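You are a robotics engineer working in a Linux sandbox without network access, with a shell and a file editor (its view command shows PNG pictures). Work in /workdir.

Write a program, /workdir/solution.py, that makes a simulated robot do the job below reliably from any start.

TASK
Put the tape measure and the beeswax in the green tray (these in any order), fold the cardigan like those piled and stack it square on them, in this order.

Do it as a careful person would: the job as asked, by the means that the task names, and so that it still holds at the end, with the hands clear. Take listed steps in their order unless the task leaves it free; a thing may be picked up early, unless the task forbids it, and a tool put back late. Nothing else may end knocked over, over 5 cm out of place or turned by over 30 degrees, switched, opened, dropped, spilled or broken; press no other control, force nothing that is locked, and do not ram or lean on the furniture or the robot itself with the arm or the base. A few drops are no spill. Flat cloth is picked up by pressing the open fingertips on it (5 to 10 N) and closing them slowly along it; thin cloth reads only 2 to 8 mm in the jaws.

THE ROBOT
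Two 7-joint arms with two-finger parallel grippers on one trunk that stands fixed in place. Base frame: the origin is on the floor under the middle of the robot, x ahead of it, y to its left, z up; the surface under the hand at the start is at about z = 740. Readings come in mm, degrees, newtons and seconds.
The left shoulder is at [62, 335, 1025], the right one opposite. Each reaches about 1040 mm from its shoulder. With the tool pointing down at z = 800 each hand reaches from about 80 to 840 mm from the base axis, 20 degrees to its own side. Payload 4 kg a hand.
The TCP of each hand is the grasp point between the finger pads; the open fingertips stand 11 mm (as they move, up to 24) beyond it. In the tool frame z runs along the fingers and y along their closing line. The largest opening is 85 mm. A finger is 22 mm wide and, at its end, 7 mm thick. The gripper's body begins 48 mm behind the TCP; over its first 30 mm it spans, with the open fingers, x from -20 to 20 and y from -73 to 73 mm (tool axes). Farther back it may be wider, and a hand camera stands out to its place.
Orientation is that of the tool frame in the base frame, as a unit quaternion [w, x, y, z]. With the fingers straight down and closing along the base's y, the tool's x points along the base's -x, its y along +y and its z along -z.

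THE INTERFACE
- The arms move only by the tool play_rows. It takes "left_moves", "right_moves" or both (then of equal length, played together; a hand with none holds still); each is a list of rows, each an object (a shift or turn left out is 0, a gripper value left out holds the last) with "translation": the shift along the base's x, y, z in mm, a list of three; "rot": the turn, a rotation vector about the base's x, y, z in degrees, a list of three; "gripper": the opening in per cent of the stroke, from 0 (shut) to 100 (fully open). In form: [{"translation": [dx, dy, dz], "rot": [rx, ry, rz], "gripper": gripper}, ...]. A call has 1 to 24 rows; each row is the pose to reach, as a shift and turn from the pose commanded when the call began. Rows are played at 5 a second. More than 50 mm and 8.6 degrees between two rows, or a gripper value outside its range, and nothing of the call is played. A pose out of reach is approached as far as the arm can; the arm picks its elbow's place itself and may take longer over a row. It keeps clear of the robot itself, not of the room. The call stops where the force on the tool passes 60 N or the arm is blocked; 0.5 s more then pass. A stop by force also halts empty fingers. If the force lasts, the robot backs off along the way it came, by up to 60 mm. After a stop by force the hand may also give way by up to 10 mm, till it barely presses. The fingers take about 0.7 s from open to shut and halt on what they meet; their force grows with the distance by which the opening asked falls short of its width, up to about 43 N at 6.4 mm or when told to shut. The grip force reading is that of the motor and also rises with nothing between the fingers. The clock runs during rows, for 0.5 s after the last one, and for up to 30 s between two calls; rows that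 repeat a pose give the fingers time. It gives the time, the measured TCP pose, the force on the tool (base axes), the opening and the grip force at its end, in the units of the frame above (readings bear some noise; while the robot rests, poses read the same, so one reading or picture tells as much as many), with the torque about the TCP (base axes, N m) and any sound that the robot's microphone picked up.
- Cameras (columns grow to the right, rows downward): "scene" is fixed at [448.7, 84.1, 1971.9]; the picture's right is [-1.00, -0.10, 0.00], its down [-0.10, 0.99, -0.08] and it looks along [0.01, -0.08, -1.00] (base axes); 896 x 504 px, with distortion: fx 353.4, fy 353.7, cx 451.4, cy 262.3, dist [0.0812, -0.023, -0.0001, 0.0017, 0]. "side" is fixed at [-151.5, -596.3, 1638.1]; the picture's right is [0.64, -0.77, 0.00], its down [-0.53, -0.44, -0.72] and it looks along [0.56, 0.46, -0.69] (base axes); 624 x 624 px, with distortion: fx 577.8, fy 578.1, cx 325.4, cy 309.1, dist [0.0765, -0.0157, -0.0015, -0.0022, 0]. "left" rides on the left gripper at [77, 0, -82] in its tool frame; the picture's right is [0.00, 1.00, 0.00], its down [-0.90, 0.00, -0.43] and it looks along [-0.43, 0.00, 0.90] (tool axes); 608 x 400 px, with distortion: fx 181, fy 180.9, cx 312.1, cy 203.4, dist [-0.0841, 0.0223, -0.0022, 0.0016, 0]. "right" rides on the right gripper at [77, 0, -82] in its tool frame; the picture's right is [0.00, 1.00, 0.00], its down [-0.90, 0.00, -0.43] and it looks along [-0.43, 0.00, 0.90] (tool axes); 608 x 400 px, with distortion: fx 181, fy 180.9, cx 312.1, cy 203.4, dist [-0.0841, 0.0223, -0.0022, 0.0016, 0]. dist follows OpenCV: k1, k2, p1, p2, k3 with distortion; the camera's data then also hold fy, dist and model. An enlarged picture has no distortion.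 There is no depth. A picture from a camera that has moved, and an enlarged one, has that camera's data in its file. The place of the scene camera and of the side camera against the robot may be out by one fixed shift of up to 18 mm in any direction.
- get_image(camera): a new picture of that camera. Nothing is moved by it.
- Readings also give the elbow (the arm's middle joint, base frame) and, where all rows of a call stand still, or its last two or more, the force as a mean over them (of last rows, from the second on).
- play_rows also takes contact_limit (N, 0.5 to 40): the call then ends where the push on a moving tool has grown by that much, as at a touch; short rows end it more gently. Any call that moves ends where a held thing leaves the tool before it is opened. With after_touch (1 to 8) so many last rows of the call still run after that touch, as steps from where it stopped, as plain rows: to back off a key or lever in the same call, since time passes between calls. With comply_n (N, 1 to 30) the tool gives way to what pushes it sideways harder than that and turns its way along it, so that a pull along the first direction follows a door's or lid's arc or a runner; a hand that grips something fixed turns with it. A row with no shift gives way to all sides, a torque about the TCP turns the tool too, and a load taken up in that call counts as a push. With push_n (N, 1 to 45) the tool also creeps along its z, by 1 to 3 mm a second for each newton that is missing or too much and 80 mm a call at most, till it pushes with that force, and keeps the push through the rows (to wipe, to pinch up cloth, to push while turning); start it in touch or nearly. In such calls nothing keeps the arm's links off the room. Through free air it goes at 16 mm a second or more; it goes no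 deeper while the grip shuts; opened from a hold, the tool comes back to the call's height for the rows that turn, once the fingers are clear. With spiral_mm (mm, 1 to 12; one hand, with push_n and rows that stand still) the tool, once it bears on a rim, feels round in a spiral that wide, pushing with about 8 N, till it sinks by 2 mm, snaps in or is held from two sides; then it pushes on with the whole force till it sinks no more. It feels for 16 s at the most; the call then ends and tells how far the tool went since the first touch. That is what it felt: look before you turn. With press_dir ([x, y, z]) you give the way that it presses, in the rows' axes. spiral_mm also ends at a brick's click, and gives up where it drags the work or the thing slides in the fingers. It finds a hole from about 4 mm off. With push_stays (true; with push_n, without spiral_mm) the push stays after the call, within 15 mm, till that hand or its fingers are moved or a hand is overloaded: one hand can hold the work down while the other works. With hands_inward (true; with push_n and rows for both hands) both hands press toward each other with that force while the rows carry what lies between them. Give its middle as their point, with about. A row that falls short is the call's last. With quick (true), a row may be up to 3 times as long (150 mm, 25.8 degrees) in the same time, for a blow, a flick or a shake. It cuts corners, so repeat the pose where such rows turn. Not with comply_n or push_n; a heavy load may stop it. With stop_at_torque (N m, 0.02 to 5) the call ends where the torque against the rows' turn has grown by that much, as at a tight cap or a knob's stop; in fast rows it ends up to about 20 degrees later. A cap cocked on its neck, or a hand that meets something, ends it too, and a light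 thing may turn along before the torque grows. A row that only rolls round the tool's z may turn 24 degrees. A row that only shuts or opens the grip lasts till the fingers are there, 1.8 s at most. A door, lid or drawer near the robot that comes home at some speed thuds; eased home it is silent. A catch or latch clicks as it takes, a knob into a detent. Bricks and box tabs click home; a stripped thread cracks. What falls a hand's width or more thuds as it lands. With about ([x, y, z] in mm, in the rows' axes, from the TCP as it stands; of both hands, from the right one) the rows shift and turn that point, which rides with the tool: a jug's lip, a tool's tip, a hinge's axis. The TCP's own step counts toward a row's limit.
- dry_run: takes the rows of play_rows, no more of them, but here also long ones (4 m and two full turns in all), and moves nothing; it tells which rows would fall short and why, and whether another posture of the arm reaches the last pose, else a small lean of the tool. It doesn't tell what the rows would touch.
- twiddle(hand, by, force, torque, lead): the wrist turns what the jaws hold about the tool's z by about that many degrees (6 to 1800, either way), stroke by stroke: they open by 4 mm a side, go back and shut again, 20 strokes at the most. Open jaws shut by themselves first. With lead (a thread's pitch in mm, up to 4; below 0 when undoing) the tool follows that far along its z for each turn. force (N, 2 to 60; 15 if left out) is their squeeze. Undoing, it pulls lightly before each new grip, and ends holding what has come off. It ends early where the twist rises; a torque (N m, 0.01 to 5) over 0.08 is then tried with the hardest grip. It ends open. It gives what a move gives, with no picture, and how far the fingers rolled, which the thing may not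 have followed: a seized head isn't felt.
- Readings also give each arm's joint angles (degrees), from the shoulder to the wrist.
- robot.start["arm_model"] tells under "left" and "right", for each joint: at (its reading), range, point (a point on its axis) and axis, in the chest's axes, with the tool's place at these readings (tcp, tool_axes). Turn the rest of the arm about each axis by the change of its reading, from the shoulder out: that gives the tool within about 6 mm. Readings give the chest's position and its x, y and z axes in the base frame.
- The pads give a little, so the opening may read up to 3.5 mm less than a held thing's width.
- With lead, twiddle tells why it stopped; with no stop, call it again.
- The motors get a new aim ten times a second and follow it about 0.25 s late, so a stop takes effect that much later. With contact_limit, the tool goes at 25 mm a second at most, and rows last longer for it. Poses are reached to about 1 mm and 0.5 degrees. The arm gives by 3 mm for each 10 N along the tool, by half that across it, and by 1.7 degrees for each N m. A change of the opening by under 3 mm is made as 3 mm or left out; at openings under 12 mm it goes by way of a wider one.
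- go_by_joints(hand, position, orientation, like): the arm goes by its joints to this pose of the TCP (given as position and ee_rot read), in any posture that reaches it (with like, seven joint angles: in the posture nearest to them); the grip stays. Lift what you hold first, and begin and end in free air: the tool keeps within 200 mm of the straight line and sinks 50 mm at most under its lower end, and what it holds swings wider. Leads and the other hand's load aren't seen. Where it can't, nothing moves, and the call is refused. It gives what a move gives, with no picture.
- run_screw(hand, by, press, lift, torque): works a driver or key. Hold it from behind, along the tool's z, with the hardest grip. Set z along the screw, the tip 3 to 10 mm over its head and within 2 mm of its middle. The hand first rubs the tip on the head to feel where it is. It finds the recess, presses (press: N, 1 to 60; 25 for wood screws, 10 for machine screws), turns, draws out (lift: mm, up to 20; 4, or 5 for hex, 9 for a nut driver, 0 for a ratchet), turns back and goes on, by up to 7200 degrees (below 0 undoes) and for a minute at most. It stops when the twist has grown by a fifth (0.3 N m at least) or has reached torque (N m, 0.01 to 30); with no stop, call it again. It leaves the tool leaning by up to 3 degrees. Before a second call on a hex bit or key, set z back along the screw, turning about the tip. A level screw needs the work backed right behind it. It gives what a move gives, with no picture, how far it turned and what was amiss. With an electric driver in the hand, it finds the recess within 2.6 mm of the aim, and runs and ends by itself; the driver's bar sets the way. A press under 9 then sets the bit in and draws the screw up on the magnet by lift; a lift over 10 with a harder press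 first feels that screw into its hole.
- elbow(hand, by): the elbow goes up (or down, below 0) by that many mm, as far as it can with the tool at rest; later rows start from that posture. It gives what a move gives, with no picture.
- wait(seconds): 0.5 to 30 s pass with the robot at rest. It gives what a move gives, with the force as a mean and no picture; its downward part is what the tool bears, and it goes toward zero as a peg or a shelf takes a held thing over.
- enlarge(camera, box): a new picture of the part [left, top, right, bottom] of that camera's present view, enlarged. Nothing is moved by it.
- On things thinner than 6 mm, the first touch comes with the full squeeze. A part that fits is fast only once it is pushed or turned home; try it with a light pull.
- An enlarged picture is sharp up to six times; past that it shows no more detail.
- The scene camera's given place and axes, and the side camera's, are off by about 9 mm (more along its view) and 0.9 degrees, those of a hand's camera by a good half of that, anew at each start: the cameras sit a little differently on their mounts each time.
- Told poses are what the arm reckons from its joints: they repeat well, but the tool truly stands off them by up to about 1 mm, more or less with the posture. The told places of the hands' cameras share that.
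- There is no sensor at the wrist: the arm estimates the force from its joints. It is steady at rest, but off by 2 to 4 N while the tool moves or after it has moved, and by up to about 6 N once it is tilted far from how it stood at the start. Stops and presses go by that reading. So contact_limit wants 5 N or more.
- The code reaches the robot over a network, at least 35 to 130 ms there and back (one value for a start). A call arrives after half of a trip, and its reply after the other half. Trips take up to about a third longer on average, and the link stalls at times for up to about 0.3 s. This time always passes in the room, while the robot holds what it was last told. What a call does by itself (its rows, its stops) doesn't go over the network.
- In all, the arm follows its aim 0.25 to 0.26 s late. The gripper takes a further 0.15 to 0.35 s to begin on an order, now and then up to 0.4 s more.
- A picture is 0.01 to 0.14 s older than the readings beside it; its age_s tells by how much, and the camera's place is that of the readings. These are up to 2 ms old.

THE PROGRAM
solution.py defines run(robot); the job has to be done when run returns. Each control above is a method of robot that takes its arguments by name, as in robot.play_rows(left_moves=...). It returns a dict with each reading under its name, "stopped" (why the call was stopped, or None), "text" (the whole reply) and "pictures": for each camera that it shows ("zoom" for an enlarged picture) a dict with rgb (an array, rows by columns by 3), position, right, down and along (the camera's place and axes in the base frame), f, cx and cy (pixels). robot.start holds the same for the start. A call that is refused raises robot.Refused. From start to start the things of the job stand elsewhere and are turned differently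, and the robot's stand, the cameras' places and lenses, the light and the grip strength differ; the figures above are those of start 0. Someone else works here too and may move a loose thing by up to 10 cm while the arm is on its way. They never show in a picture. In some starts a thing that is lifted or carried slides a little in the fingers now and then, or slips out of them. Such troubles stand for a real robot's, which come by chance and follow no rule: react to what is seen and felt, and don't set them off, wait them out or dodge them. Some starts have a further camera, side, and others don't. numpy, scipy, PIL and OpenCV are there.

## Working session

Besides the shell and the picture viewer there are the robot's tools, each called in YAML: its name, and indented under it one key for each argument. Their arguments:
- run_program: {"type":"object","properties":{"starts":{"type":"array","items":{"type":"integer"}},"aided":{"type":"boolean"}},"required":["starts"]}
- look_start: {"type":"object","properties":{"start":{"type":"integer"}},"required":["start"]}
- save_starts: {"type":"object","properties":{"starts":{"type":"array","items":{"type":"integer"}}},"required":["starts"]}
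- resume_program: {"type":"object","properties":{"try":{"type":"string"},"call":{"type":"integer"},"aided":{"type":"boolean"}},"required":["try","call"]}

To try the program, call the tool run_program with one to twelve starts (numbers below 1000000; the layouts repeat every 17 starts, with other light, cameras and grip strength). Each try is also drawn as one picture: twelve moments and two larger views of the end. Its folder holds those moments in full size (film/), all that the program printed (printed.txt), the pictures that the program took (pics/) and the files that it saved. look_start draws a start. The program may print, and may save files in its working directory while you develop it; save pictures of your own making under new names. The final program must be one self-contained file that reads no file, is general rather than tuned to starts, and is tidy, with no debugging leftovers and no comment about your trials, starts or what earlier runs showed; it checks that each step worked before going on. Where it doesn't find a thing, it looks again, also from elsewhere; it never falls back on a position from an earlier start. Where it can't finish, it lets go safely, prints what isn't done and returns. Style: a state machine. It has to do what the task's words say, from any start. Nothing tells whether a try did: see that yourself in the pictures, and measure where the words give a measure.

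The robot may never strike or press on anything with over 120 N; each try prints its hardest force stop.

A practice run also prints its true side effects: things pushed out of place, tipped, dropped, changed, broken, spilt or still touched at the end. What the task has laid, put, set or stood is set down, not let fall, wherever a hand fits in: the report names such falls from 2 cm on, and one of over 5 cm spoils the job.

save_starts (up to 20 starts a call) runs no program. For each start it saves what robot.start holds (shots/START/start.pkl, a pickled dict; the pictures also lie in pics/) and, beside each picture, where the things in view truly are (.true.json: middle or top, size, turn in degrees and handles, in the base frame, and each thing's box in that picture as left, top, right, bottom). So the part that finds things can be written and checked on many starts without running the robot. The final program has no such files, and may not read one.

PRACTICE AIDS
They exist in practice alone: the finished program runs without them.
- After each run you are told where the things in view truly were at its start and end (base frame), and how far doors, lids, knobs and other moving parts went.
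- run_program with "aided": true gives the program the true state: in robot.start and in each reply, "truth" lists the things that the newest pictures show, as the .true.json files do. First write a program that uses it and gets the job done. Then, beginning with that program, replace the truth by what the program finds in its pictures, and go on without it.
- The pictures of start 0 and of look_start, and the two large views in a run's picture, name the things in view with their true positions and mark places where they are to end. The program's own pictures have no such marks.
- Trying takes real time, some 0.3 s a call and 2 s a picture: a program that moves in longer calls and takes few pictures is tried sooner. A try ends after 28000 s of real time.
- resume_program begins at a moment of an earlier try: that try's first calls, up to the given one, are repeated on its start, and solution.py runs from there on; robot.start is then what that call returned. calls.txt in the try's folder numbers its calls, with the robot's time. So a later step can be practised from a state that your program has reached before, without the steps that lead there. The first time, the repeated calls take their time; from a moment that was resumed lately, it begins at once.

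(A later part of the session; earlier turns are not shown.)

run_program:
  starts: [19,23,8,18,22,20,33,24,10,26,28,2]
  aided: true

```text
start 19: the program ran to its end; ended at 271 s after 175 calls; force stops 0; side effects: none; picture: runs/034_start19/film.png
truly, at the start (base frame, mm): tape measure middle [485.0, -254.0, 751.0], turned -30.0 degrees; green tray top [758.0, -299.0, 745.0], turned 2.0 degrees; beeswax middle [473.0, -162.0, 750.0], turned 96.0 degrees; grey cardigan middle [624.0, 60.0, 742.0], its own corners (two of the hem, then the upper outer ends) [[500.0, 405.0, 746.0], [547.0, -300.0, 746.0], [776.0, -95.0, 741.0], [754.0, 233.0, 741.0]], the middle of its top edge [807.0, 72.0, 742.0], 100% lying open; folded cardigan middle [790.0, 383.0, 778.0], turned -89.0 degrees; folded cardigan middle [796.0, 391.0, 753.0], turned -91.0 degrees
truly, at the end (base frame, mm): tape measure middle [754.0, -262.0, 756.0], turned -27.0 degrees; green tray top [758.0, -299.0, 745.0], turned 2.0 degrees; beeswax middle [760.0, -336.0, 755.0], turned 99.0 degrees; grey cardigan middle [792.0, 390.0, 807.0], its own corners (two of the hem, then the upper outer ends) [[805.0, 398.0, 808.0], [858.0, 372.0, 812.0], [872.0, 345.0, 804.0], [822.0, 422.0, 795.0]], the middle of its top edge [861.0, 382.0, 796.0], 21% lying open; orange shorts middle [725.0, -495.0, 782.0], its own corners (two of the hem, then the upper outer ends) [[677.0, -467.0, 741.0], [711.0, -551.0, 741.0], [763.0, -519.0, 744.0], [762.0, -470.0, 741.0]], the middle of its top edge [799.0, -475.0, 742.0], 19% lying open; green tray middle [758.0, -299.0, 752.0], turned 2.0 degrees; folded cardigan middle [790.0, 383.0, 778.0], turned -89.0 degrees; folded cardigan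 middle [796.0, 391.0, 753.0], turned -91.0 degrees

start 23: the program ran to its end; ended at 259 s after 169 calls; force stops 0; side effects: none; picture: runs/034_start23/film.png
truly, at the start (base frame, mm): tape measure middle [460.0, -409.0, 751.0], turned 83.0 degrees; green tray top [765.0, -447.0, 745.0], turned -1.0 degrees; beeswax middle [479.0, -309.0, 750.0], turned 96.0 degrees; grey cardigan middle [624.0, -90.0, 742.0], its own corners (two of the hem, then the upper outer ends) [[493.0, 253.0, 746.0], [554.0, -451.0, 746.0], [779.0, -242.0, 741.0], [751.0, 86.0, 741.0]], the middle of its top edge [807.0, -74.0, 742.0], 100% lying open; folded cardigan middle [790.0, 234.0, 778.0], turned -89.0 degrees; folded cardigan middle [796.0, 242.0, 753.0], turned -91.0 degrees; green tray middle [765.0, -447.0, 752.0], turned -1.0 degrees
truly, at the end (base frame, mm): tape measure middle [765.0, -413.0, 756.0], turned 80.0 degrees; green tray top [765.0, -447.0, 745.0], turned -1.0 degrees; beeswax middle [764.0, -483.0, 755.0], turned 95.0 degrees; grey cardigan middle [785.0, 229.0, 807.0], its own corners (two of the hem, then the upper outer ends) [[829.0, 247.0, 807.0], [808.0, 224.0, 815.0], [840.0, 215.0, 801.0], [845.0, 270.0, 796.0]], the middle of its top edge [865.0, 224.0, 805.0], 21% lying open; folded cardigan middle [790.0, 234.0, 778.0], turned -89.0 degrees; green tray middle [765.0, -447.0, 752.0], turned -1.0 degrees; folded cardigan middle [796.0, 242.0, 753.0], turned -91.0 degrees

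start 8: the program ran to its end; ended at 274 s after 181 calls; force stops 0; side effects: none; picture: runs/034_start8/film.png
truly, at the start (base frame, mm): tape measure middle [439.0, -356.0, 751.0], turned 49.0 degrees; green tray top [715.0, -420.0, 745.0], turned 7.0 degrees; beeswax middle [425.0, -278.0, 750.0], turned 72.0 degrees; grey cardigan middle [574.0, -40.0, 742.0], its own corners (two of the hem, then the upper outer ends) [[440.0, 302.0, 746.0], [507.0, -401.0, 746.0], [730.0, -191.0, 741.0], [699.0, 136.0, 741.0]], the middle of its top edge [756.0, -23.0, 742.0], 100% lying open; green tray middle [715.0, -420.0, 752.0], turned 7.0 degrees
truly, at the end (base frame, mm): tape measure middle [710.0, -384.0, 756.0], turned 55.0 degrees; green tray top [715.0, -420.0, 745.0], turned 7.0 degrees; beeswax middle [719.0, -456.0, 755.0], turned 78.0 degrees; grey cardigan middle [730.0, 277.0, 809.0], its own corners (two of the hem, then the upper outer ends) [[756.0, 315.0, 806.0], [759.0, 276.0, 805.0], [799.0, 251.0, 807.0], [793.0, 309.0, 810.0]], the middle of its top edge [807.0, 283.0, 806.0], 21% lying open; folded cardigan middle [740.0, 284.0, 778.0], turned -89.0 degrees; green tray middle [715.0, -420.0, 752.0], turned 7.0 degrees; folded cardigan middle [746.0, 292.0, 753.0], turned -91.0 degrees; orange shorts middle [674.0, -577.0, 773.0], its own corners (two of the hem, then the upper outer ends) [[614.0, -544.0, 741.0], [661.0, -651.0, 741.0], [714.0, -619.0, 744.0], [715.0, -568.0, 741.0]], the middle of its top edge [758.0, -575.0, 748.0], 21% lying open

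start 18: the program ran to its end; ended at 240 s after 167 calls; force stops 0; side effects: none; picture: runs/034_start18/film.png
truly, at the start (base frame, mm): tape measure middle [382.0, -326.0, 751.0], turned 42.0 degrees; green tray top [655.0, -370.0, 745.0], turned 2.0 degrees; beeswax middle [390.0, -212.0, 750.0], turned 82.0 degrees; grey cardigan middle [524.0, 10.0, 742.0], its own corners (two of the hem, then the upper outer ends) [[392.0, 352.0, 746.0], [455.0, -351.0, 746.0], [680.0, -141.0, 741.0], [650.0, 186.0, 741.0]], the middle of its top edge [706.0, 26.0, 742.0], 100% lying open; folded cardigan middle [690.0, 334.0, 778.0], turned -89.0 degrees
truly, at the end (base frame, mm): tape measure middle [652.0, -335.0, 756.0], turned 44.0 degrees; green tray top [655.0, -370.0, 745.0], turned 2.0 degrees; beeswax middle [657.0, -406.0, 755.0], turned 84.0 degrees; grey cardigan middle [681.0, 333.0, 810.0], its own corners (two of the hem, then the upper outer ends) [[655.0, 333.0, 796.0], [731.0, 308.0, 814.0], [758.0, 306.0, 809.0], [746.0, 360.0, 809.0]], the middle of its top edge [746.0, 333.0, 797.0], 19% lying open; folded cardigan middle [690.0, 334.0, 778.0], turned -89.0 degrees; green tray middle [655.0, -370.0, 752.0], turned 2.0 degrees; folded cardigan middle [696.0, 342.0, 753.0], turned -91.0 degrees; orange shorts middle [621.0, -528.0, 773.0], its own corners (two of the hem, then the upper outer ends) [[564.0, -498.0, 741.0], [611.0, -601.0, 741.0], [664.0, -569.0, 744.0], [664.0, -519.0, 741.0]], the middle of its top edge [706.0, -523.0, 750.0], 22% lying open

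start 22: the program ran to its end; ended at 280 s after 187 calls; force stops 0; side effects: none; picture: runs/034_start22/film.png
truly, at the start (base frame, mm): tape measure middle [419.0, -336.0, 751.0], turned 21.0 degrees; green tray top [728.0, -329.0, 745.0], turned 1.0 degrees; beeswax middle [409.0, -220.0, 750.0], turned 109.0 degrees; grey cardigan middle [574.0, 10.0, 742.0], its own corners (two of the hem, then the upper outer ends) [[439.0, 351.0, 746.0], [508.0, -352.0, 746.0], [731.0, -140.0, 741.0], [699.0, 187.0, 741.0]], the middle of its top edge [756.0, 27.0, 742.0], 100% lying open; folded cardigan middle [740.0, 329.0, 778.0], turned -86.0 degrees; folded cardigan middle [743.0, 338.0, 753.0], turned -88.0 degrees
truly, at the end (base frame, mm): tape measure middle [725.0, -292.0, 756.0], turned 22.0 degrees; green tray top [728.0, -329.0, 745.0], turned 1.0 degrees; beeswax middle [728.0, -363.0, 755.0], turned 109.0 degrees; grey cardigan middle [729.0, 333.0, 810.0], its own corners (two of the hem, then the upper outer ends) [[682.0, 325.0, 801.0], [757.0, 313.0, 808.0], [806.0, 326.0, 801.0], [754.0, 375.0, 802.0]], the middle of its top edge [799.0, 341.0, 797.0], 20% lying open; folded cardigan middle [740.0, 329.0, 778.0], turned -86.0 degrees; green tray middle [728.0, -329.0, 752.0], turned 1.0 degrees; folded cardigan middle [743.0, 338.0, 753.0], turned -88.0 degrees; orange shorts middle [675.0, -544.0, 782.0], its own corners (two of the hem, then the upper outer ends) [[627.0, -517.0, 741.0], [662.0, -601.0, 741.0], [713.0, -569.0, 744.0], [712.0, -519.0, 741.0]], the middle of its top edge [749.0, -525.0, 742.0], 19% lying open

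start 20: the program ran to its end; ended at 259 s after 175 calls; force stops 0; side effects: none; picture: runs/034_start20/film.png
truly, at the start (base frame, mm): tape measure middle [438.0, -428.0, 751.0], turned -63.0 degrees; green tray top [734.0, -451.0, 745.0], turned -16.0 degrees; beeswax middle [446.0, -312.0, 750.0], turned 94.0 degrees; grey cardigan middle [574.0, -90.0, 742.0], its own corners (two of the hem, then the upper outer ends) [[463.0, 260.0, 746.0], [483.0, -446.0, 746.0], [720.0, -250.0, 741.0], [711.0, 78.0, 741.0]], the middle of its top edge [757.0, -85.0, 742.0], 100% lying open; folded cardigan middle [740.0, 234.0, 778.0], turned -89.0 degrees; folded cardigan middle [746.0, 242.0, 753.0], turned -91.0 degrees
truly, at the end (base frame, mm): tape measure middle [742.0, -417.0, 756.0], turned -109.0 degrees; green tray top [734.0, -451.0, 745.0], turned -16.0 degrees; beeswax middle [724.0, -485.0, 755.0], turned 77.0 degrees; grey cardigan middle [730.0, 237.0, 806.0], its own corners (two of the hem, then the upper outer ends) [[764.0, 260.0, 807.0], [775.0, 228.0, 808.0], [794.0, 209.0, 804.0], [773.0, 273.0, 796.0]], the middle of its top edge [815.0, 236.0, 801.0], 23% lying open; folded cardigan middle [740.0, 234.0, 778.0], turned -89.0 degrees; folded cardigan middle [746.0, 242.0, 753.0], turned -91.0 degrees; green tray middle [734.0, -451.0, 752.0], turned -16.0 degrees

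start 33: the program ran to its end; ended at 376 s after 232 calls; force stops 0; side effects: none; picture: runs/034_start33/film.png
truly, at the start (base frame, mm): tape measure middle [406.0, -394.0, 751.0], turned -60.0 degrees; green tray top [738.0, -408.0, 745.0], turned -1.0 degrees; beeswax middle [444.0, -271.0, 750.0], turned 108.0 degrees; grey cardigan middle [588.0, -39.0, 743.0], its own corners (two of the hem, then the upper outer ends) [[711.0, -375.0, 750.0], [653.0, 320.0, 745.0], [431.0, 110.0, 741.0], [464.0, -217.0, 741.0]], the middle of its top edge [406.0, -58.0, 742.0], 100% lying open; green tray middle [738.0, -408.0, 752.0], turned -1.0 degrees; folded cardigan middle [740.0, 283.0, 778.0], turned -89.0 degrees; orange shorts middle [675.0, -595.0, 782.0], its own corners (two of the hem, then the upper outer ends) [[627.0, -567.0, 741.0], [661.0, -651.0, 741.0], [713.0, -619.0, 744.0], [712.0, -570.0, 741.0]], the middle of its top edge [749.0, -575.0, 742.0], 19% lying open; folded cardigan middle [746.0, 291.0, 753.0], turned -91.0 degrees
truly, at the end (base frame, mm): tape measure middle [739.0, -371.0, 756.0], turned -62.0 degrees; green tray top [738.0, -408.0, 745.0], turned -1.0 degrees; beeswax middle [736.0, -444.0, 755.0], turned 107.0 degrees; grey cardigan middle [731.0, 291.0, 808.0], its own corners (two of the hem, then the upper outer ends) [[734.0, 316.0, 813.0], [770.0, 283.0, 813.0], [792.0, 254.0, 814.0], [775.0, 311.0, 809.0]], the middle of its top edge [796.0, 280.0, 807.0], 20% lying open; folded cardigan middle [740.0, 283.0, 778.0], turned -89.0 degrees; folded cardigan middle [746.0, 291.0, 753.0], turned -91.0 degrees; green tray middle [738.0, -408.0, 752.0], turned -1.0 degrees; orange shorts middle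 [675.0, -595.0, 782.0], its own corners (two of the hem, then the upper outer ends) [[627.0, -567.0, 741.0], [661.0, -651.0, 741.0], [713.0, -619.0, 744.0], [712.0, -570.0, 741.0]], the middle of its top edge [749.0, -575.0, 742.0], 19% lying open
stack: the hem is not in both hands

start 24: the program ran to its end; ended at 242 s after 169 calls; force stops 0; side effects: none; picture: runs/034_start24/film.png
truly, at the start (base frame, mm): tape measure middle [331.0, -291.0, 751.0], turned -13.0 degrees; green tray top [672.0, -317.0, 745.0], turned -4.0 degrees; beeswax middle [395.0, -208.0, 750.0], turned 93.0 degrees; grey cardigan middle [524.0, 11.0, 742.0], its own corners (two of the hem, then the upper outer ends) [[451.0, 371.0, 746.0], [395.0, -333.0, 746.0], [652.0, -164.0, 741.0], [678.0, 163.0, 741.0]], the middle of its top edge [707.0, -4.0, 742.0], 100% lying open; folded cardigan middle [690.0, 333.0, 779.0], turned -89.0 degrees; green tray middle [672.0, -317.0, 752.0], turned -4.0 degrees; folded cardigan middle [696.0, 341.0, 753.0], turned -91.0 degrees
truly, at the end (base frame, mm): tape measure middle [673.0, -280.0, 756.0], turned -17.0 degrees; green tray top [672.0, -317.0, 745.0], turned -4.0 degrees; beeswax middle [669.0, -352.0, 755.0], turned 89.0 degrees; grey cardigan middle [684.0, 336.0, 807.0], its own corners (two of the hem, then the upper outer ends) [[720.0, 348.0, 810.0], [740.0, 313.0, 803.0], [745.0, 321.0, 801.0], [726.0, 355.0, 796.0]], the middle of its top edge [767.0, 326.0, 805.0], 23% lying open; folded cardigan middle [690.0, 333.0, 778.0], turned -88.0 degrees; green tray middle [672.0, -317.0, 752.0], turned -4.0 degrees; folded cardigan middle [696.0, 341.0, 753.0], turned -91.0 degrees; orange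 shorts middle [625.0, -545.0, 782.0], its own corners (two of the hem, then the upper outer ends) [[577.0, -517.0, 741.0], [611.0, -601.0, 741.0], [663.0, -569.0, 744.0], [662.0, -520.0, 741.0]], the middle of its top edge [699.0, -525.0, 742.0], 19% lying open

start 10: the program ran to its end; ended at 319 s after 192 calls; force stops 0; side effects: none; picture: runs/034_start10/film.png
truly, at the start (base frame, mm): tape measure middle [316.0, -454.0, 751.0], turned -130.0 degrees; green tray top [632.0, -516.0, 745.0], turned 9.0 degrees; beeswax middle [313.0, -378.0, 750.0], turned 88.0 degrees; grey cardigan middle [474.0, -140.0, 742.0], its own corners (two of the hem, then the upper outer ends) [[389.0, 217.0, 746.0], [357.0, -488.0, 746.0], [608.0, -310.0, 741.0], [623.0, 18.0, 741.0]], the middle of its top edge [657.0, -148.0, 742.0], 100% lying open; folded cardigan middle [640.0, 184.0, 778.0], turned -89.0 degrees; folded cardigan middle [646.0, 192.0, 753.0], turned -91.0 degrees; green tray middle [632.0, -516.0, 752.0], turned 9.0 degrees
truly, at the end (base frame, mm): tape measure middle [623.0, -480.0, 756.0], turned -137.0 degrees; green tray top [632.0, -516.0, 745.0], turned 9.0 degrees; beeswax middle [637.0, -552.0, 755.0], turned 96.0 degrees; grey cardigan middle [626.0, 179.0, 808.0], its own corners (two of the hem, then the upper outer ends) [[636.0, 222.0, 813.0], [663.0, 180.0, 808.0], [692.0, 157.0, 807.0], [688.0, 204.0, 805.0]], the middle of its top edge [705.0, 192.0, 800.0], 21% lying open; folded cardigan middle [640.0, 184.0, 778.0], turned -89.0 degrees; folded cardigan middle [646.0, 192.0, 753.0], turned -91.0 degrees; green tray middle [632.0, -516.0, 752.0], turned 9.0 degrees; orange shorts middle [579.0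, -675.0, 772.0], its own corners (two of the hem, then the upper outer ends) [[525.0, -641.0, 741.0], [561.0, -751.0, 741.0], [616.0, -718.0, 744.0], [620.0, -667.0, 741.0]], the middle of its top edge [662.0, -676.0, 749.0], 22% lying open

start 26: the program ran to its end; ended at 256 s after 175 calls; force stops 0; side effects: none; picture: runs/034_start26/film.png
truly, at the start (base frame, mm): tape measure middle [318.0, -262.0, 751.0], turned -141.0 degrees; green tray top [617.0, -298.0, 745.0], turned -15.0 degrees; beeswax middle [348.0, -162.0, 750.0], turned 73.0 degrees; grey cardigan middle [474.0, 60.0, 742.0], its own corners (two of the hem, then the upper outer ends) [[372.0, 413.0, 746.0], [373.0, -293.0, 746.0], [616.0, -104.0, 741.0], [615.0, 225.0, 741.0]], the middle of its top edge [657.0, 60.0, 742.0], 100% lying open; folded cardigan middle [645.0, 391.0, 778.0], turned -87.0 degrees; folded cardigan middle [649.0, 400.0, 753.0], turned -90.0 degrees; green tray middle [617.0, -298.0, 752.0], turned -15.0 degrees; small neck band middle [800.0, 348.0, 742.0], its own corners [[765.0, 268.0, 741.0], [831.0, 268.0, 741.0], [834.0, 269.0, 742.0], [768.0, 268.0, 743.0]], 56% lying open
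truly, at the end (base frame, mm): tape measure middle [624.0, -263.0, 756.0], turned -156.0 degrees; green tray top [617.0, -298.0, 745.0], turned -15.0 degrees; beeswax middle [608.0, -334.0, 755.0], turned 57.0 degrees; grey cardigan middle [635.0, 398.0, 810.0], its own corners (two of the hem, then the upper outer ends) [[666.0, 411.0, 811.0], [666.0, 366.0, 810.0], [703.0, 370.0, 810.0], [694.0, 426.0, 802.0]], the middle of its top edge [713.0, 390.0, 808.0], 19% lying open; green tray middle [617.0, -298.0, 752.0], turned -15.0 degrees; folded cardigan middle [645.0, 391.0, 778.0], turned -87.0 degrees; orange shorts middle [575.0, -494.0, 782.0], its own corners (two of the hem, then the upper outer ends) [[527.0, -467.0, 741.0], [562.0, -551.0, 741.0], [613.0, -519.0, 744.0], [612.0, -469.0, 741.0]], the middle of its top edge [649.0, -475.0, 742.0], 19% lying open; folded cardigan middle [649.0, 400.0, 753.0], turned -90.0 degrees; small neck band middle [800.0, 348.0, 742.0], its own corners [[765.0, 268.0, 741.0], [831.0, 268.0, 741.0], [834.0, 269.0, 742.0], [768.0, 268.0, 743.0]], 56% lying open

start 28: the program ran to its end; ended at 311 s after 201 calls; force stops 0; side effects: none; picture: runs/034_start28/film.png
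truly, at the start (base frame, mm): tape measure middle [409.0, -470.0, 751.0], turned 73.0 degrees; green tray top [739.0, -513.0, 745.0], turned 10.0 degrees; beeswax middle [453.0, -372.0, 750.0], turned 89.0 degrees; grey cardigan middle [574.0, -140.0, 742.0], its own corners (two of the hem, then the upper outer ends) [[479.0, 215.0, 746.0], [467.0, -491.0, 746.0], [713.0, -306.0, 741.0], [718.0, 22.0, 741.0]], the middle of its top edge [757.0, -143.0, 742.0], 100% lying open; folded cardigan middle [740.0, 183.0, 778.0], turned -89.0 degrees; folded cardigan middle [746.0, 191.0, 753.0], turned -91.0 degrees
truly, at the end (base frame, mm): tape measure middle [731.0, -480.0, 756.0], turned 81.0 degrees; green tray top [739.0, -513.0, 745.0], turned 10.0 degrees; beeswax middle [743.0, -547.0, 755.0], turned 93.0 degrees; grey cardigan middle [728.0, 179.0, 808.0], its own corners (two of the hem, then the upper outer ends) [[755.0, 197.0, 812.0], [757.0, 173.0, 810.0], [783.0, 169.0, 812.0], [781.0, 202.0, 803.0]], the middle of its top edge [799.0, 173.0, 812.0], 20% lying open; folded cardigan middle [740.0, 183.0, 778.0], turned -89.0 degrees; folded cardigan middle [746.0, 191.0, 753.0], turned -91.0 degrees; green tray middle [739.0, -513.0, 752.0], turned 10.0 degrees
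check_stack: the cardigan does not lie neatly on the pile
check_stack: the cardigan does not lie neatly on the pile
check_stack: the cardigan does not lie neatly on the pile
check_stack: the cardigan does not lie neatly on the pile
check_stack: the cardigan does not lie neatly on the pile
Not done: the cardigan is not stacked square on the pile.

start 2: the program ran to its end; ended at 281 s after 183 calls; force stops 0; side effects: none; picture: runs/034_start2/film.png
truly, at the start (base frame, mm): tape measure middle [485.0, -254.0, 751.0], turned -30.0 degrees; green tray top [758.0, -299.0, 745.0], turned 3.0 degrees; beeswax middle [473.0, -162.0, 750.0], turned 96.0 degrees; grey cardigan middle [624.0, 60.0, 742.0], its own corners (two of the hem, then the upper outer ends) [[499.0, 405.0, 746.0], [547.0, -299.0, 746.0], [776.0, -95.0, 741.0], [754.0, 233.0, 741.0]], the middle of its top edge [807.0, 72.0, 742.0], 100% lying open
truly, at the end (base frame, mm): tape measure middle [756.0, -264.0, 756.0], turned -27.0 degrees; green tray top [758.0, -299.0, 745.0], turned 3.0 degrees; beeswax middle [760.0, -335.0, 755.0], turned 99.0 degrees; grey cardigan middle [794.0, 393.0, 809.0], its own corners (two of the hem, then the upper outer ends) [[820.0, 396.0, 814.0], [812.0, 363.0, 805.0], [859.0, 379.0, 811.0], [843.0, 418.0, 797.0]], the middle of its top edge [855.0, 383.0, 797.0], 19% lying open; orange shorts middle [725.0, -494.0, 782.0], its own corners (two of the hem, then the upper outer ends) [[677.0, -467.0, 741.0], [712.0, -551.0, 741.0], [763.0, -519.0, 744.0], [762.0, -469.0, 741.0]], the middle of its top edge [799.0, -475.0, 742.0], 19% lying open; green tray middle [758.0, -299.0, 752.0], turned 3.0 degrees; folded cardigan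 middle [799.0, 382.0, 778.0], turned -90.0 degrees; folded cardigan middle [798.0, 393.0, 753.0], turned -90.0 degrees
stack: the right hand fell short of [839. 292. 913.]
```

```bash
cd /workdir; ls; ls tmp; wc -l src/*.py; python3 tmp/chk.py 034
```

```text
a.png
build.py
dev
pics
runs
shots
solution.py
src
start0
tmp
a.png
b.png
b1.png
b2.png
b3.png
c.png
chk.py
col.py
col2.py
e1.py
end.py
end2.py
far.py
fin.py
geo.py
half.py
held.py
hem.py
lay.py
lay2.py
laystat.py
len.py
m0.png
m1.png
m2.png
mid.py
mont.py
pin.py
pre.py
pw.py
raw.py
shf.py
sidef.py
src_020
src_023
src_029
src_031
src_032
strip.py
sub.py
t1.py
t2.py
tops.py
vw.py
wid.py
  239 src/a_base.py
  243 src/b_eyes.py
  118 src/c_cloth.py
  424 src/d_job.py
 1024 total
start10 | L 76 78 79 81 81 82 91 R 91 88 85 85 85 79 76 len 2 370 |  
      size 175x186 miss -15 -13 buttons [[-35, 5], [31, 7]] | true u [-87, -81, 60, 67] v [-88, -83, 83, 84] neck [65, 7] top 839
start18 | L 88 85 81 81 79 78 73 R 84 82 80 80 83 83 82 len 0 374 |  
      size 180x177 miss 8 -1 buttons [[-38, -9], [30, -8]] | true u [-73, -64, 73, 90] v [-84, -77, 81, 83] neck [56, -2] top 848
start19 | L 91 90 88 90 91 91 93 R 81 85 89 91 92 88 77 len 0 372 |  
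      size 237x194 miss 73 -5 buttons [[-31, 4], [37, 7]] | true u [-74, -61, 86, 87] v [-89, -80, 87, 89] neck [71, -2] top 835
start2 | L 82 81 79 82 81 81 76 R 87 85 80 82 83 85 83 len 0 372 | ['stack: the right hand fell short of [839. 292. 913.]'] 
      size 228x194 miss 84 -4 buttons [[-24, 18], [41, 11]] | true u [-67, -67, 87, 87] v [-71, -61, 82, 99] neck [56, 1] top 839
start20 | L 82 85 88 88 88 88 82 R 90 88 88 91 92 91 94 len 2 370 |  
      size 171x198 miss -3 0 buttons [[-35, -2], [32, -2]] | true u [-89, -75, 80, 82] v [-93, -87, 94, 96] neck [75, 1] top 830
start22 | L 82 82 84 85 88 85 76 R 91 88 91 85 86 76 64 len 3 360 |  
      size 176x200 miss 12 11 buttons [[-31, 10], [31, 13]] | true u [-79, -52, 72, 89] v [-92, -51, 86, 91] neck [60, 8] top 840
start23 | L 88 88 90 91 90 88 88 R 82 82 82 85 89 91 91 len 2 375 |  
      size 168x183 miss 6 -9 buttons [[-34, -4], [36, -6]] | true u [-71, -70, 76, 87] v [-94, -93, 89, 91] neck [75, -11] top 834
start24 | L 75 82 85 90 93 94 97 R 84 90 91 91 92 92 92 len -2 376 |  
      size 166x207 miss 8 -4 buttons [[-30, 2], [38, -2]] | true u [-70, -70, 68, 87] v [-114, -88, 95, 102] neck [77, -10] top 835
start26 | L 85 82 81 79 79 78 73 R 87 84 80 80 82 82 77 len -2 372 |  
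      size 172x181 miss 5 11 buttons [[-35, 10], [31, 1]] | true u [-87, -59, 72, 89] v [-74, -60, 65, 99] neck [68, -5] top 841
start28 | L 88 85 87 88 90 88 88 R 79 79 79 83 86 88 86 len 0 380 | ['check_stack: the cardigan does not lie neatly on the pile', 'check_stack: the cardigan does not lie neatly on the pile', 'check_stack: the cardigan does not lie neatly on the pile', 'check_stack: the cardigan does not lie neatly on the pile', 'check_stack: the cardigan does not lie neatly on the pile', 'Not done: the cardigan is not stacked square on the pile.'] 
      size 166x191 miss -2 -4 buttons [[-37, -15], [28, -26]] | true u [-78, -50, 73, 86] v [-91, -77, 89, 98] neck [59, -11] top 839
start33 | L 82 85 87 90 91 90 87 R 82 84 86 89 89 86 73 len -2 370 | ['stack: the hem is not in both hands'] 
      size 171x190 miss 9 4 buttons [[-25, 7], [37, 6]] | true u [-73, -64, 66, 68] v [-90, -79, 95, 101] neck [56, -4] top 835
start8 | L 87 82 79 78 75 82 87 R 84 84 85 85 85 83 76 len 2 370 |  
      size 162x201 miss 0 -9 buttons [[-42, -2], [28, -5]] | true u [-77, -72, 68, 76] v [-107, -93, 71, 92] neck [67, -2] top 835
```

```bash
cd /workdir; cat src/a_base.py src/b_eyes.py
```

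```text
"""Puts the tape measure and the beeswax in the tray, folds the cardigan and stacks it on the pile.

Everything is found with the two hand cameras. The cardigan is laid on its face, its sleeves and
sides are folded in, its collar half is folded over the hem half, and both hands lay the packet on
the pile. Lengths are in mm and angles in degrees, in the base frame.
"""
from collections import Counter, namedtuple

import cv2
import numpy as np
from scipy import ndimage
from scipy.optimize import least_squares
from scipy.spatial.transform import Rotation as Rot

TABLE = 740.0
HANDS = ("left", "right")
SIDE = {"left": 1, "right": -1}
OTHER = {"left": "right", "right": "left"}
SHOULDER = {hand: np.array([62.0, 335.0 * SIDE[hand], 1025.0]) for hand in HANDS}
X, Y, Z = np.eye(3)
STROKE = 85.0  # the jaws' widest opening
TIP = 22.0  # from the TCP to the fingertips; all places of a hand are those of its tips
WRIST = 332.0  # from the fingertips back to the middle of the wrist
NEAR, FAR = 268.0, 705.0  # how near to the shoulder and how far from it the wrist can be
HELD = 0.9  # jaws that read more than this have cloth between them
SAFE = 1.8  # from this on, enough of it to lift it by
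FIRM = 2.25  # and from this on, more than its top layer

Way = namedtuple("Way", "tip rot opening", defaults=(None,))


class Trouble(Exception):
    """A step did not work."""


# ---------------------------------------------------------------- geometry

def unit(vector):
    return np.asarray(vector, float) / max(np.linalg.norm(vector), 1e-9)


def at(place, z):
    return np.array([place[0], place[1], z], float)


def level(heading):
    """The level unit vector at this angle from the base's x."""
    return np.array([np.cos(np.radians(heading)), np.sin(np.radians(heading)), 0.0])


def heading_of(vector):
    return float(np.degrees(np.arctan2(vector[1], vector[0])))


def wrap(angle, period=360.0):
    return (angle + period / 2) % period - period / 2


def about(axis, angle):
    return Rot.from_rotvec(np.radians(angle) * unit(axis))


def upright(yaw):
    """Fingers straight down, closing along yaw + 90, with the camera toward yaw + 180."""
    return about(Z, yaw) * about(Y, 180)


def leaning(direction, angle):
    """The turn that swings the fingers from straight down toward a level direction."""
    return about(np.cross(-Z, direction), angle)


def lean_and_yaw(hand, rot):
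    """Splits an orientation into a lean and a yaw, counted the way this wrist can turn."""
    fingers = rot.apply(Z)
    lean = unit(np.cross(-Z, fingers)) * np.arccos(np.clip(-fingers[2], -1, 1))
    yaw = heading_of(-(Rot.from_rotvec(-lean) * rot).apply(X))
    return lean, 120 * SIDE[hand] + wrap(yaw - 120 * SIDE[hand])


def within_reach(hand, tip, rot, margin=0.0):
    """The orientation nearest to rot that keeps the wrist within the arm's reach."""
    back, home = -rot.apply(Z), SHOULDER[hand] - tip
    gap = np.linalg.norm(home)
    limits = [np.arccos(np.clip((gap ** 2 + WRIST ** 2 - span ** 2) / (2 * gap * WRIST), -1, 1))
              for span in (NEAR + margin, FAR - margin)]
    angle = np.arccos(np.clip(back @ home / gap, -1, 1))
    return about(np.cross(home, back), np.degrees(np.clip(angle, *limits) - angle)) * rot


def level_reach(hand, tip, rot):
    """Leans about the closing line as far as the reach needs, so the fingertips stay level."""
    def cost(lean):
        leant = about(rot.apply(Y), lean) * rot
        rest = (within_reach(hand, tip, leant, 8) * leant.inv()).magnitude()
        return abs(lean) + 5 * np.degrees(rest)

    lean = min(range(-30, 31, 2), key=cost)
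    return within_reach(hand, tip, about(rot.apply(Y), lean) * rot)


class Frame:
    """A place and a heading on the table: u runs ahead, v to the left."""

    def __init__(self, origin, heading):
        self.origin, self.heading = at(origin, 0), heading
        self.u, self.v = level(heading), level(heading + 90)

    def point(self, u, v, z=TABLE):
        return self.origin + u * self.u + v * self.v + z * Z

    def local(self, points):
        shifted = np.asarray(points, float)[..., :2] - self.origin[:2]
        return shifted @ self.u[:2], shifted @ self.v[:2]


def extent(along, across, middle, half_width):
    """The least and the greatest value of along, in the band where across is near middle."""
    band = along[np.abs(across - middle) <= half_width]
    if len(band) < 4:
        raise Trouble("there is no cloth where it should be")
    return band.min(), band.max()


# ---------------------------------------------------------------- the arms

class Arms:
    """Moves the hands by the places of their fingertips."""

    def __init__(self, robot):
        self.robot, self.reading = robot, robot.start

    def rot(self, hand):
        w, x, y, z = self.reading[hand + "_ee_rot"]
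        return Rot.from_quat([x, y, z, w])

    def tip(self, hand):
        return np.array(self.reading[hand + "_position"]) + self.rot(hand).apply(TIP * Z)

    def width(self, hand):
        return self.reading[hand + "_gripper_width"]

    def gripping(self, hand):
        return self.width(hand) > HELD and self.reading[hand + "_grip_force"] > 2

    def shifted(self, hand, shift, opening=None):
        return Way(self.tip(hand) + shift, self.rot(hand), opening)

    def move(self, ways, step=46.0, **options):
        """Goes through each hand's list of ways; tells whether a touch ended the move."""
        rows = self._rows(ways, step)
        count = len(next(iter(rows.values())))
        for part in np.array_split(np.arange(count), -(-count // 24)):
            if self._play({hand: [rows[hand][i] for i in part] for hand in rows}, **options):
                return True
        for hand, (*_, last) in rows.items():
            turn = np.degrees((last.rot * self.rot(hand).inv()).magnitude())
            if np.linalg.norm(last.tip - self.tip(hand)) > 25 or turn > 12:
                raise Trouble(f"the {hand} hand fell short of {last.tip.round()}")
        return False

    def stand_by(self):
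        """Takes each hand to its own side, in a posture that is far from the joints' ends."""
        for hand in HANDS:
            x, y, z, w = upright(SIDE[hand] * 90).as_quat().tolist()
            self.reading = self.robot.go_by_joints(
                hand=hand, position=[450.0, SIDE[hand] * 320.0, TABLE + 260],
                orientation=[w, x, y, z], like=[0, 25, 0, 90, 0, 65, 90])

    def grip(self, openings):
        self._play({hand: [self.shifted(hand, 0, opening)] for hand, opening in openings.items()})

    def pinch(self, inward, opening):
        """Presses the open fingertips on cloth and shuts them, the outer toward the inner one."""
        shut = [0, 0, 1 / 6, 2 / 6, 3 / 6, 4 / 6, 5 / 6, 1, 1, 1]
        idle = [-self.rot(hand).apply(Z) @ self.reading[hand + "_wrist_force"] for hand in inward]
        self._play({hand: [self.shifted(hand, 0.42 * opening * k * way, opening * (1 - k))
                           for k in shut] for hand, way in inward.items()},
                   push_n=7.5 + float(np.clip(max(idle), 0, 6)))

    def unpinch(self, outward, opening):
        """A pinch in reverse, which spreads the gathered cloth again."""
        self._play({hand: [self.shifted(hand, 0.42 * opening * k * way, opening * k)
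                           for k in (0.2, 0.4, 0.6, 0.8, 1, 1)] for hand, way in outward.items()})

    def _rows(self, ways, step):
        rows = {hand: [Way(self.tip(hand), self.rot(hand))] for hand in ways}
        begins = {hand: rows[hand][0] for hand in ways}
        for ends in zip(*ways.values()):
            ends = dict(zip(ways, ends))
            count = max(1, *(int(np.ceil(np.linalg.norm(ends[hand].tip - begins[hand].tip) / step))
                             for hand in ways))
            while True:
                leg = {hand: self._leg(hand, begins[hand], ends[hand], count) for hand in ways}
                over = max(self._stride([rows[hand][-1]] + leg[hand]) for hand in ways)
                if over <= 1:
                    break
                if count > 200:
                    raise Trouble("no smooth way was found for the arm")
                count = max(count + 1, int(count * over))
            for hand in ways:
                rows[hand] += leg[hand]
            begins = ends
        return {hand: rows[hand][1:] for hand in ways}

    @staticmethod
    def _leg(hand, begin, end, count):
        (lean0, yaw0), (lean1, yaw1) = lean_and_yaw(hand, begin.rot), lean_and_yaw(hand, end.rot)
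        leg = []
        for k in np.arange(1, count + 1) / count:
            tip = begin.tip + k * (end.tip - begin.tip)
            rot = Rot.from_rotvec(lean0 + k * (lean1 - lean0)) * upright(yaw0 + k * (yaw1 - yaw0))
            leg.append(Way(tip, within_reach(hand, tip, rot), end.opening))
        return leg

    @staticmethod
    def _stride(rows):
        """The longest step between these rows, as a share of what a row may have."""
        rots = Rot.concatenate([row.rot for row in rows])
        places = np.array([row.tip for row in rows]) - rots.apply(TIP * Z)
        return max(np.linalg.norm(np.diff(places, axis=0), axis=1).max() / 48.5,
                   np.degrees((rots[1:] * rots[:-1].inv()).magnitude()).max() / 8.3)

    def _play(self, rows, **options):
        for hand, ways in rows.items():
            place, back = np.array(self.reading[hand + "_position"]), self.rot(hand).inv()
            options[hand + "_moves"] = moves = []
            for way in ways:
                moves.append({"translation": (way.tip - way.rot.apply(TIP * Z) - place).tolist(),
                              "rot": np.degrees((way.rot * back).as_rotvec()).tolist()})
                if way.opening is not None:
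                    moves[-1]["gripper"] = float(np.clip(100 * way.opening / STROKE, 0, 100))
        self.reading = self.robot.play_rows(**options)
        stopped = self.reading["stopped"]
        if stopped and "contact_limit" not in options:
            raise Trouble(f"the arm was stopped: {stopped}")
        return bool(stopped)


# ---------------------------------------------------------------- seeing

class Camera:
    """A hand camera's picture, with the camera's pose corrected by how it sits on its mount."""

    def __init__(self, picture, opening, mount=(0.0,) * 6):
        self.picture, self.opening = picture, opening
        told = np.array([picture["right"], picture["down"], picture["along"]], float).T
        self.axes = told @ Rot.from_rotvec(np.radians(mount[3:])).as_matrix()
        self.place = np.array(picture["position"], float) + told @ np.array(mount[:3])

    def slopes(self, points):
        """The rays to points, as their right and down parts for each unit along the view."""
        rays = (np.asarray(points, float) - self.place) @ self.axes
        depth = np.maximum(rays[..., 2], 1e-3)
        return rays[..., 0] / depth, rays[..., 1] / depth

    def pixels(self, x, y):
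        picture = self.picture
        k1, k2, p1, p2, k3 = picture.get("dist", (0,) * 5)
        r2 = x * x + y * y
        scale = 1 + r2 * (k1 + r2 * (k2 + r2 * k3))
        column = x * scale + 2 * p1 * x * y + p2 * (r2 + 2 * x * x)
        row = y * scale + 2 * p2 * x * y + p1 * (r2 + 2 * y * y)
        return (picture["cx"] + picture["f"] * column,
                picture["cy"] + picture.get("fy", picture["f"]) * row)

    def on_fingers(self, x, y):
        """Which rays meet the camera's own gripper."""
        toward = np.maximum(0.43 + 0.9 * y, 1e-3)
        short = 108 - 0.13 * self.opening - 64 * (0.9 - 0.43 * y) / toward
        aside = np.abs(64 * x / toward)
        return (short > 0) & (aside < self.opening / 2 + 14 + 0.9 * short)


class View:
    """A picture redrawn as a plan of the level z, with its colours told from the table's."""

    def __init__(self, camera, z, centre, radius, edge=0.0, cell=1.5):
        self.camera, self.z, self.edge, self.cell = camera, z, edge, cell
        steps = np.arange(-radius, radius + cell, cell)
        self.grid = np.stack(np.meshgrid(centre[0] + steps, centre[1] + steps, indexing="ij"), -1)
        x, y = camera.slopes(np.dstack([self.grid, np.full(self.grid.shape[:2], z)]))
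        x, y = np.clip(x, -4, 4), np.clip(y, -4, 4)
        columns, rows = (part.astype(np.float32) for part in camera.pixels(x, y))
        photo = np.ascontiguousarray(camera.picture["rgb"], np.float32)
        self.seen = ((columns > 1) & (columns < photo.shape[1] - 2) & (rows > 1)
                     & (rows < photo.shape[0] - 2) & ~camera.on_fingers(x, y))
        self.rgb = cv2.remap(cv2.GaussianBlur(photo, (0, 0), 0.7), columns, rows, cv2.INTER_LINEAR)
        red, green, blue = np.log(self.rgb + 4).transpose(2, 0, 1)
        red, yellow = red - green, green - blue
        wood = (self.seen & (np.abs(red - 0.13) < 0.19) & (np.abs(yellow - 0.27) < 0.15)
                & (green > 4.4))
        if wood.sum() < 100:
            raise Trouble("the table is not in view")
        self.red, self.yellow, self.light = (part - np.median(part[wood])
                                             for part in (red, yellow, green))

    def colour(self, name):
        red, yellow, light = self.red, self.yellow, self.light
        glare, dark = self.rgb[..., 0] > 243, np.maximum(-light, 0)
        if name == "grey":
            mask = (yellow + 0.2 * red < -0.145) & (red > -0.36) & ~glare
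            mask &= self.grid[..., 0] > self.edge
        elif name in ("orange", "yellow"):
            waxen = (yellow > 0.31) & (red < 0.3 * yellow)
            mask = (red + yellow > 0.2 + 0.6 * dark) & (yellow > 0.1) & (waxen == (name == "yellow"))
        elif name == "green":
            mask = (red < -0.36) & (yellow > -0.12)
        else:
            mask = (np.abs(red + 0.02) < 0.17) & (np.abs(yellow) < 0.13) & (light > -0.8)
            mask |= glare & (np.abs(red) < 0.24) & (yellow < 0.2)
        return mask & self.seen

    def disc(self, diameter):
        size = int(diameter / self.cell) | 1
        return cv2.getStructuringElement(cv2.MORPH_ELLIPSE, (size, size))

    def blobs(self, name, least_width=4.5):
        """The patches of a colour, as masks, the largest first."""
        mask = cv2.morphologyEx(self.colour(name).astype(np.uint8), cv2.MORPH_OPEN,
                                self.disc(least_width))
        _, labels, stats, _ = cv2.connectedComponentsWithStats(mask, connectivity=4)
        order = 1 + np.argsort(-stats[1:, cv2.CC_STAT_AREA])
        return [labels == label for label in order[:12]]

    def area(self, mask):
        return mask.sum() * self.cell ** 2

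    def whole(self, mask):
        """Whether a patch lies wholly in view."""
        rim = ndimage.binary_dilation(mask, iterations=2)
        return rim[1:-1, 1:-1].sum() == rim.sum() and bool(self.seen[rim].all())

    def sample(self, values, points):
        index = (np.asarray(points, float)[..., :2] - self.grid[0, 0]) / self.cell
        return ndimage.map_coordinates(values.astype(np.float32), np.moveaxis(index, -1, 0), order=1)

    def cloth(self, near, least_width=4.5):
        """The points of the piece of grey cloth that covers most of the area round a place."""
        close = np.linalg.norm(self.grid - near[:2], axis=-1) < 70
        piece = max(self.blobs("grey"), key=lambda mask: (mask & close).sum(), default=None)
        if piece is None or self.area(piece & close) < 1500:
            raise Trouble("there is no cloth where it should be")
        piece = cv2.morphologyEx(ndimage.binary_fill_holes(piece).astype(np.uint8), cv2.MORPH_OPEN,
                                 self.disc(least_width), borderValue=0)
        labels, count = ndimage.label(piece)
        if count == 0:
            raise Trouble("the cloth is too narrow")
        best = 1 + np.argmax(ndimage.sum(close, labels, range(1, count + 1)))
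        return self.grid[labels == best]

    def table_edge(self, place):
        """The x at which the table ends toward the robot, in line with a place."""
        band = np.abs(self.grid[0, :, 1] - place[1]) < 100
        bare = ndimage.binary_opening(self.colour("wood")[:, band].mean(1) > 0.7, np.ones(5))
        if not bare.any() or self.grid[bare.argmax(), 0, 0] > place[0]:
            raise Trouble("the table's edge is not in view")
        return self.grid[bare.argmax(), 0, 0]

    def buttons(self):
        """The middles of the small bright spots that lie on grey cloth."""
        spot, ground = (cv2.GaussianBlur(self.light, (0, 0), size / self.cell) for size in (3, 11))
        rise = spot - ground
        peaks = (rise > 0.13) & (rise == cv2.dilate(rise, self.disc(30))) & self.seen
        grey, ring = self.colour("grey"), np.array([level(a)[:2] for a in range(0, 360, 20)])
        found = []
        for i, j in np.argwhere(peaks):
            place, reach = self.grid[i, j], int(12 / self.cell)
            around = self.sample(self.light, place + 14 * ring)
            if (spot[i, j] - around.max() < 0.13 or min(i, j) < reach
                    or self.sample(grey, place + 20 * ring).mean() < 0.85):
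                continue
            window = np.s_[i - reach:i + reach + 1, j - reach:j + reach + 1]
            weight = np.maximum(self.light[window] - (spot[i, j] + np.median(around)) / 2, 0)
            found.append(np.tensordot(weight, self.grid[window], 2) / weight.sum())
        return np.array(found).reshape(-1, 2)

    def row(self, least, most):
        """The longest row of buttons in view, if it has a fitting number of them."""
        row = button_row(self.buttons())
        return row if least <= len(row) <= most else None

    def tray(self):
        """The tray's frame, with u along its short side, if it is wholly in view."""
        for mask in self.blobs("green", 3)[:1]:
            frame, length, width = rectangle(self.grid[mask])
            if self.whole(mask) and 90 < min(length, width) and max(length, width) < 200:
                return Frame(frame.origin, wrap(frame.heading + (90 if length > width else 0), 180))
        return None

    def thing(self, thing):
        """The place of a thing that is told by its colour and size, if it is wholly in view."""
        for mask in self.blobs(thing.colour, 10):
            if thing.least_area < self.area(mask) < thing.most_area and self.whole(mask):
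                return at(self.grid[mask].mean(0), 0)
        return None


def button_row(buttons):
    """The longest row of buttons: evenly spaced and in a line."""
    best = buttons[:0]
    for first in buttons:
        for second in buttons:
            if not 50 < np.linalg.norm(second - first) < 90:
                continue
            row = [first, second]
            while True:
                misses = np.linalg.norm(buttons - (2 * row[-1] - row[-2]), axis=1)
                if misses.min() > 14:
                    break
                row.append(buttons[misses.argmin()])
            if len(row) > len(best):
                best = np.array(row)
    return best


def meeting_point(rays):
    """The point nearest to all rays, each given by two of its points."""
    across = [np.eye(3) - np.outer(unit(end - start), unit(end - start)) for start, end in rays]
    return np.linalg.solve(sum(across), sum(a @ start for a, (start, _) in zip(across, rays)))


def rectangle(points, heading=0.0):
    """The smallest rectangle round points: its frame, nearest to heading, its length and width."""
    turn = cv2.minAreaRect(points.astype(np.float32))[2]
    frame = Frame((0, 0), heading + wrap(turn - heading, 90))
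    u, v = frame.local(points)
    middle = frame.point((u.min() + u.max()) / 2, (v.min() + v.max()) / 2)
    return Frame(middle, frame.heading), np.ptp(u), np.ptp(v)


class Eyes:
    """Takes pictures with the hand cameras and knows how these sit on their mounts."""

    def __init__(self, arms):
        self.arms = arms
        self.mounts = {hand: np.zeros(6) for hand in HANDS}
        self.edge = 0.0  # the x of the table's near edge, once it is known

    def shoot(self, hand, place, z, radius=300):
        picture = self.arms.robot.get_image(camera=hand)["pictures"][hand]
        camera = Camera(picture, self.arms.width(hand), self.mounts[hand])
        return View(camera, z, place, radius, self.edge)

    def look(self, hand, place, z, yaw=90, height=260, radius=300):
        """Looks down on a place with one hand, while the other keeps out of its way."""
        yaw, other = SIDE[hand] * yaw, OTHER[hand]
        ways = {hand: [Way(at(place, TABLE + height) + 57 * level(yaw), upright(yaw))]}
        clear = SIDE[other] * max(SIDE[other] * place[1] + 400, 150)
        if SIDE[other] * (clear - self.arms.tip(other)[1]) > 50:
            ways[other] = [Way(np.array([450, clear, TABLE + 220]), upright(SIDE[other] * 100))]
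        self.arms.move(ways)
        return self.shoot(hand, place, z, radius)

    def calibrate(self, views, marks):
        """Finds the mounts for which all (hand, view) pairs agree on the buttons near marks."""
        sights = []
        for hand, view in views:
            buttons = view.buttons()
            gaps = np.linalg.norm(buttons[:, None] - marks[None], axis=-1)
            rows, columns = np.nonzero(gaps < 28)
            if len(rows):
                spots = np.column_stack([buttons[rows], np.full(len(rows), view.z)])
                sights.append((hand, view.camera.picture, columns, view.camera.slopes(spots)))
        counts = Counter(hand for hand, _, columns, _ in sights if len(columns) >= 2)
        if min(counts[hand] for hand in HANDS) < 3:
            raise Trouble("too few pictures show the buttons")

        def misfit(values):
            mounts, places = dict(zip(HANDS, values[:12].reshape(2, 6))), values[12:].reshape(-1, 3)
            parts = [values[:12] / np.tile([4, 4, 5, 0.45, 0.45, 0.45], 2),
                     (places[:, 2] - TABLE - 5) / 2, (places[:, :2] - marks).ravel() / 50]
            for hand, picture, columns, seen in sights:
                slopes = Camera(picture, 0, mounts[hand]).slopes(places[columns])
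                parts.append(np.subtract(slopes, seen).ravel() / 0.002)
            return np.concatenate(parts)

        start = np.concatenate([np.zeros(12), *(at(mark, TABLE + 5) for mark in marks)])
        fit = least_squares(misfit, start, loss="soft_l1", f_scale=2, max_nfev=40)
        self.mounts = dict(zip(HANDS, fit.x[:12].reshape(2, 6)))
```

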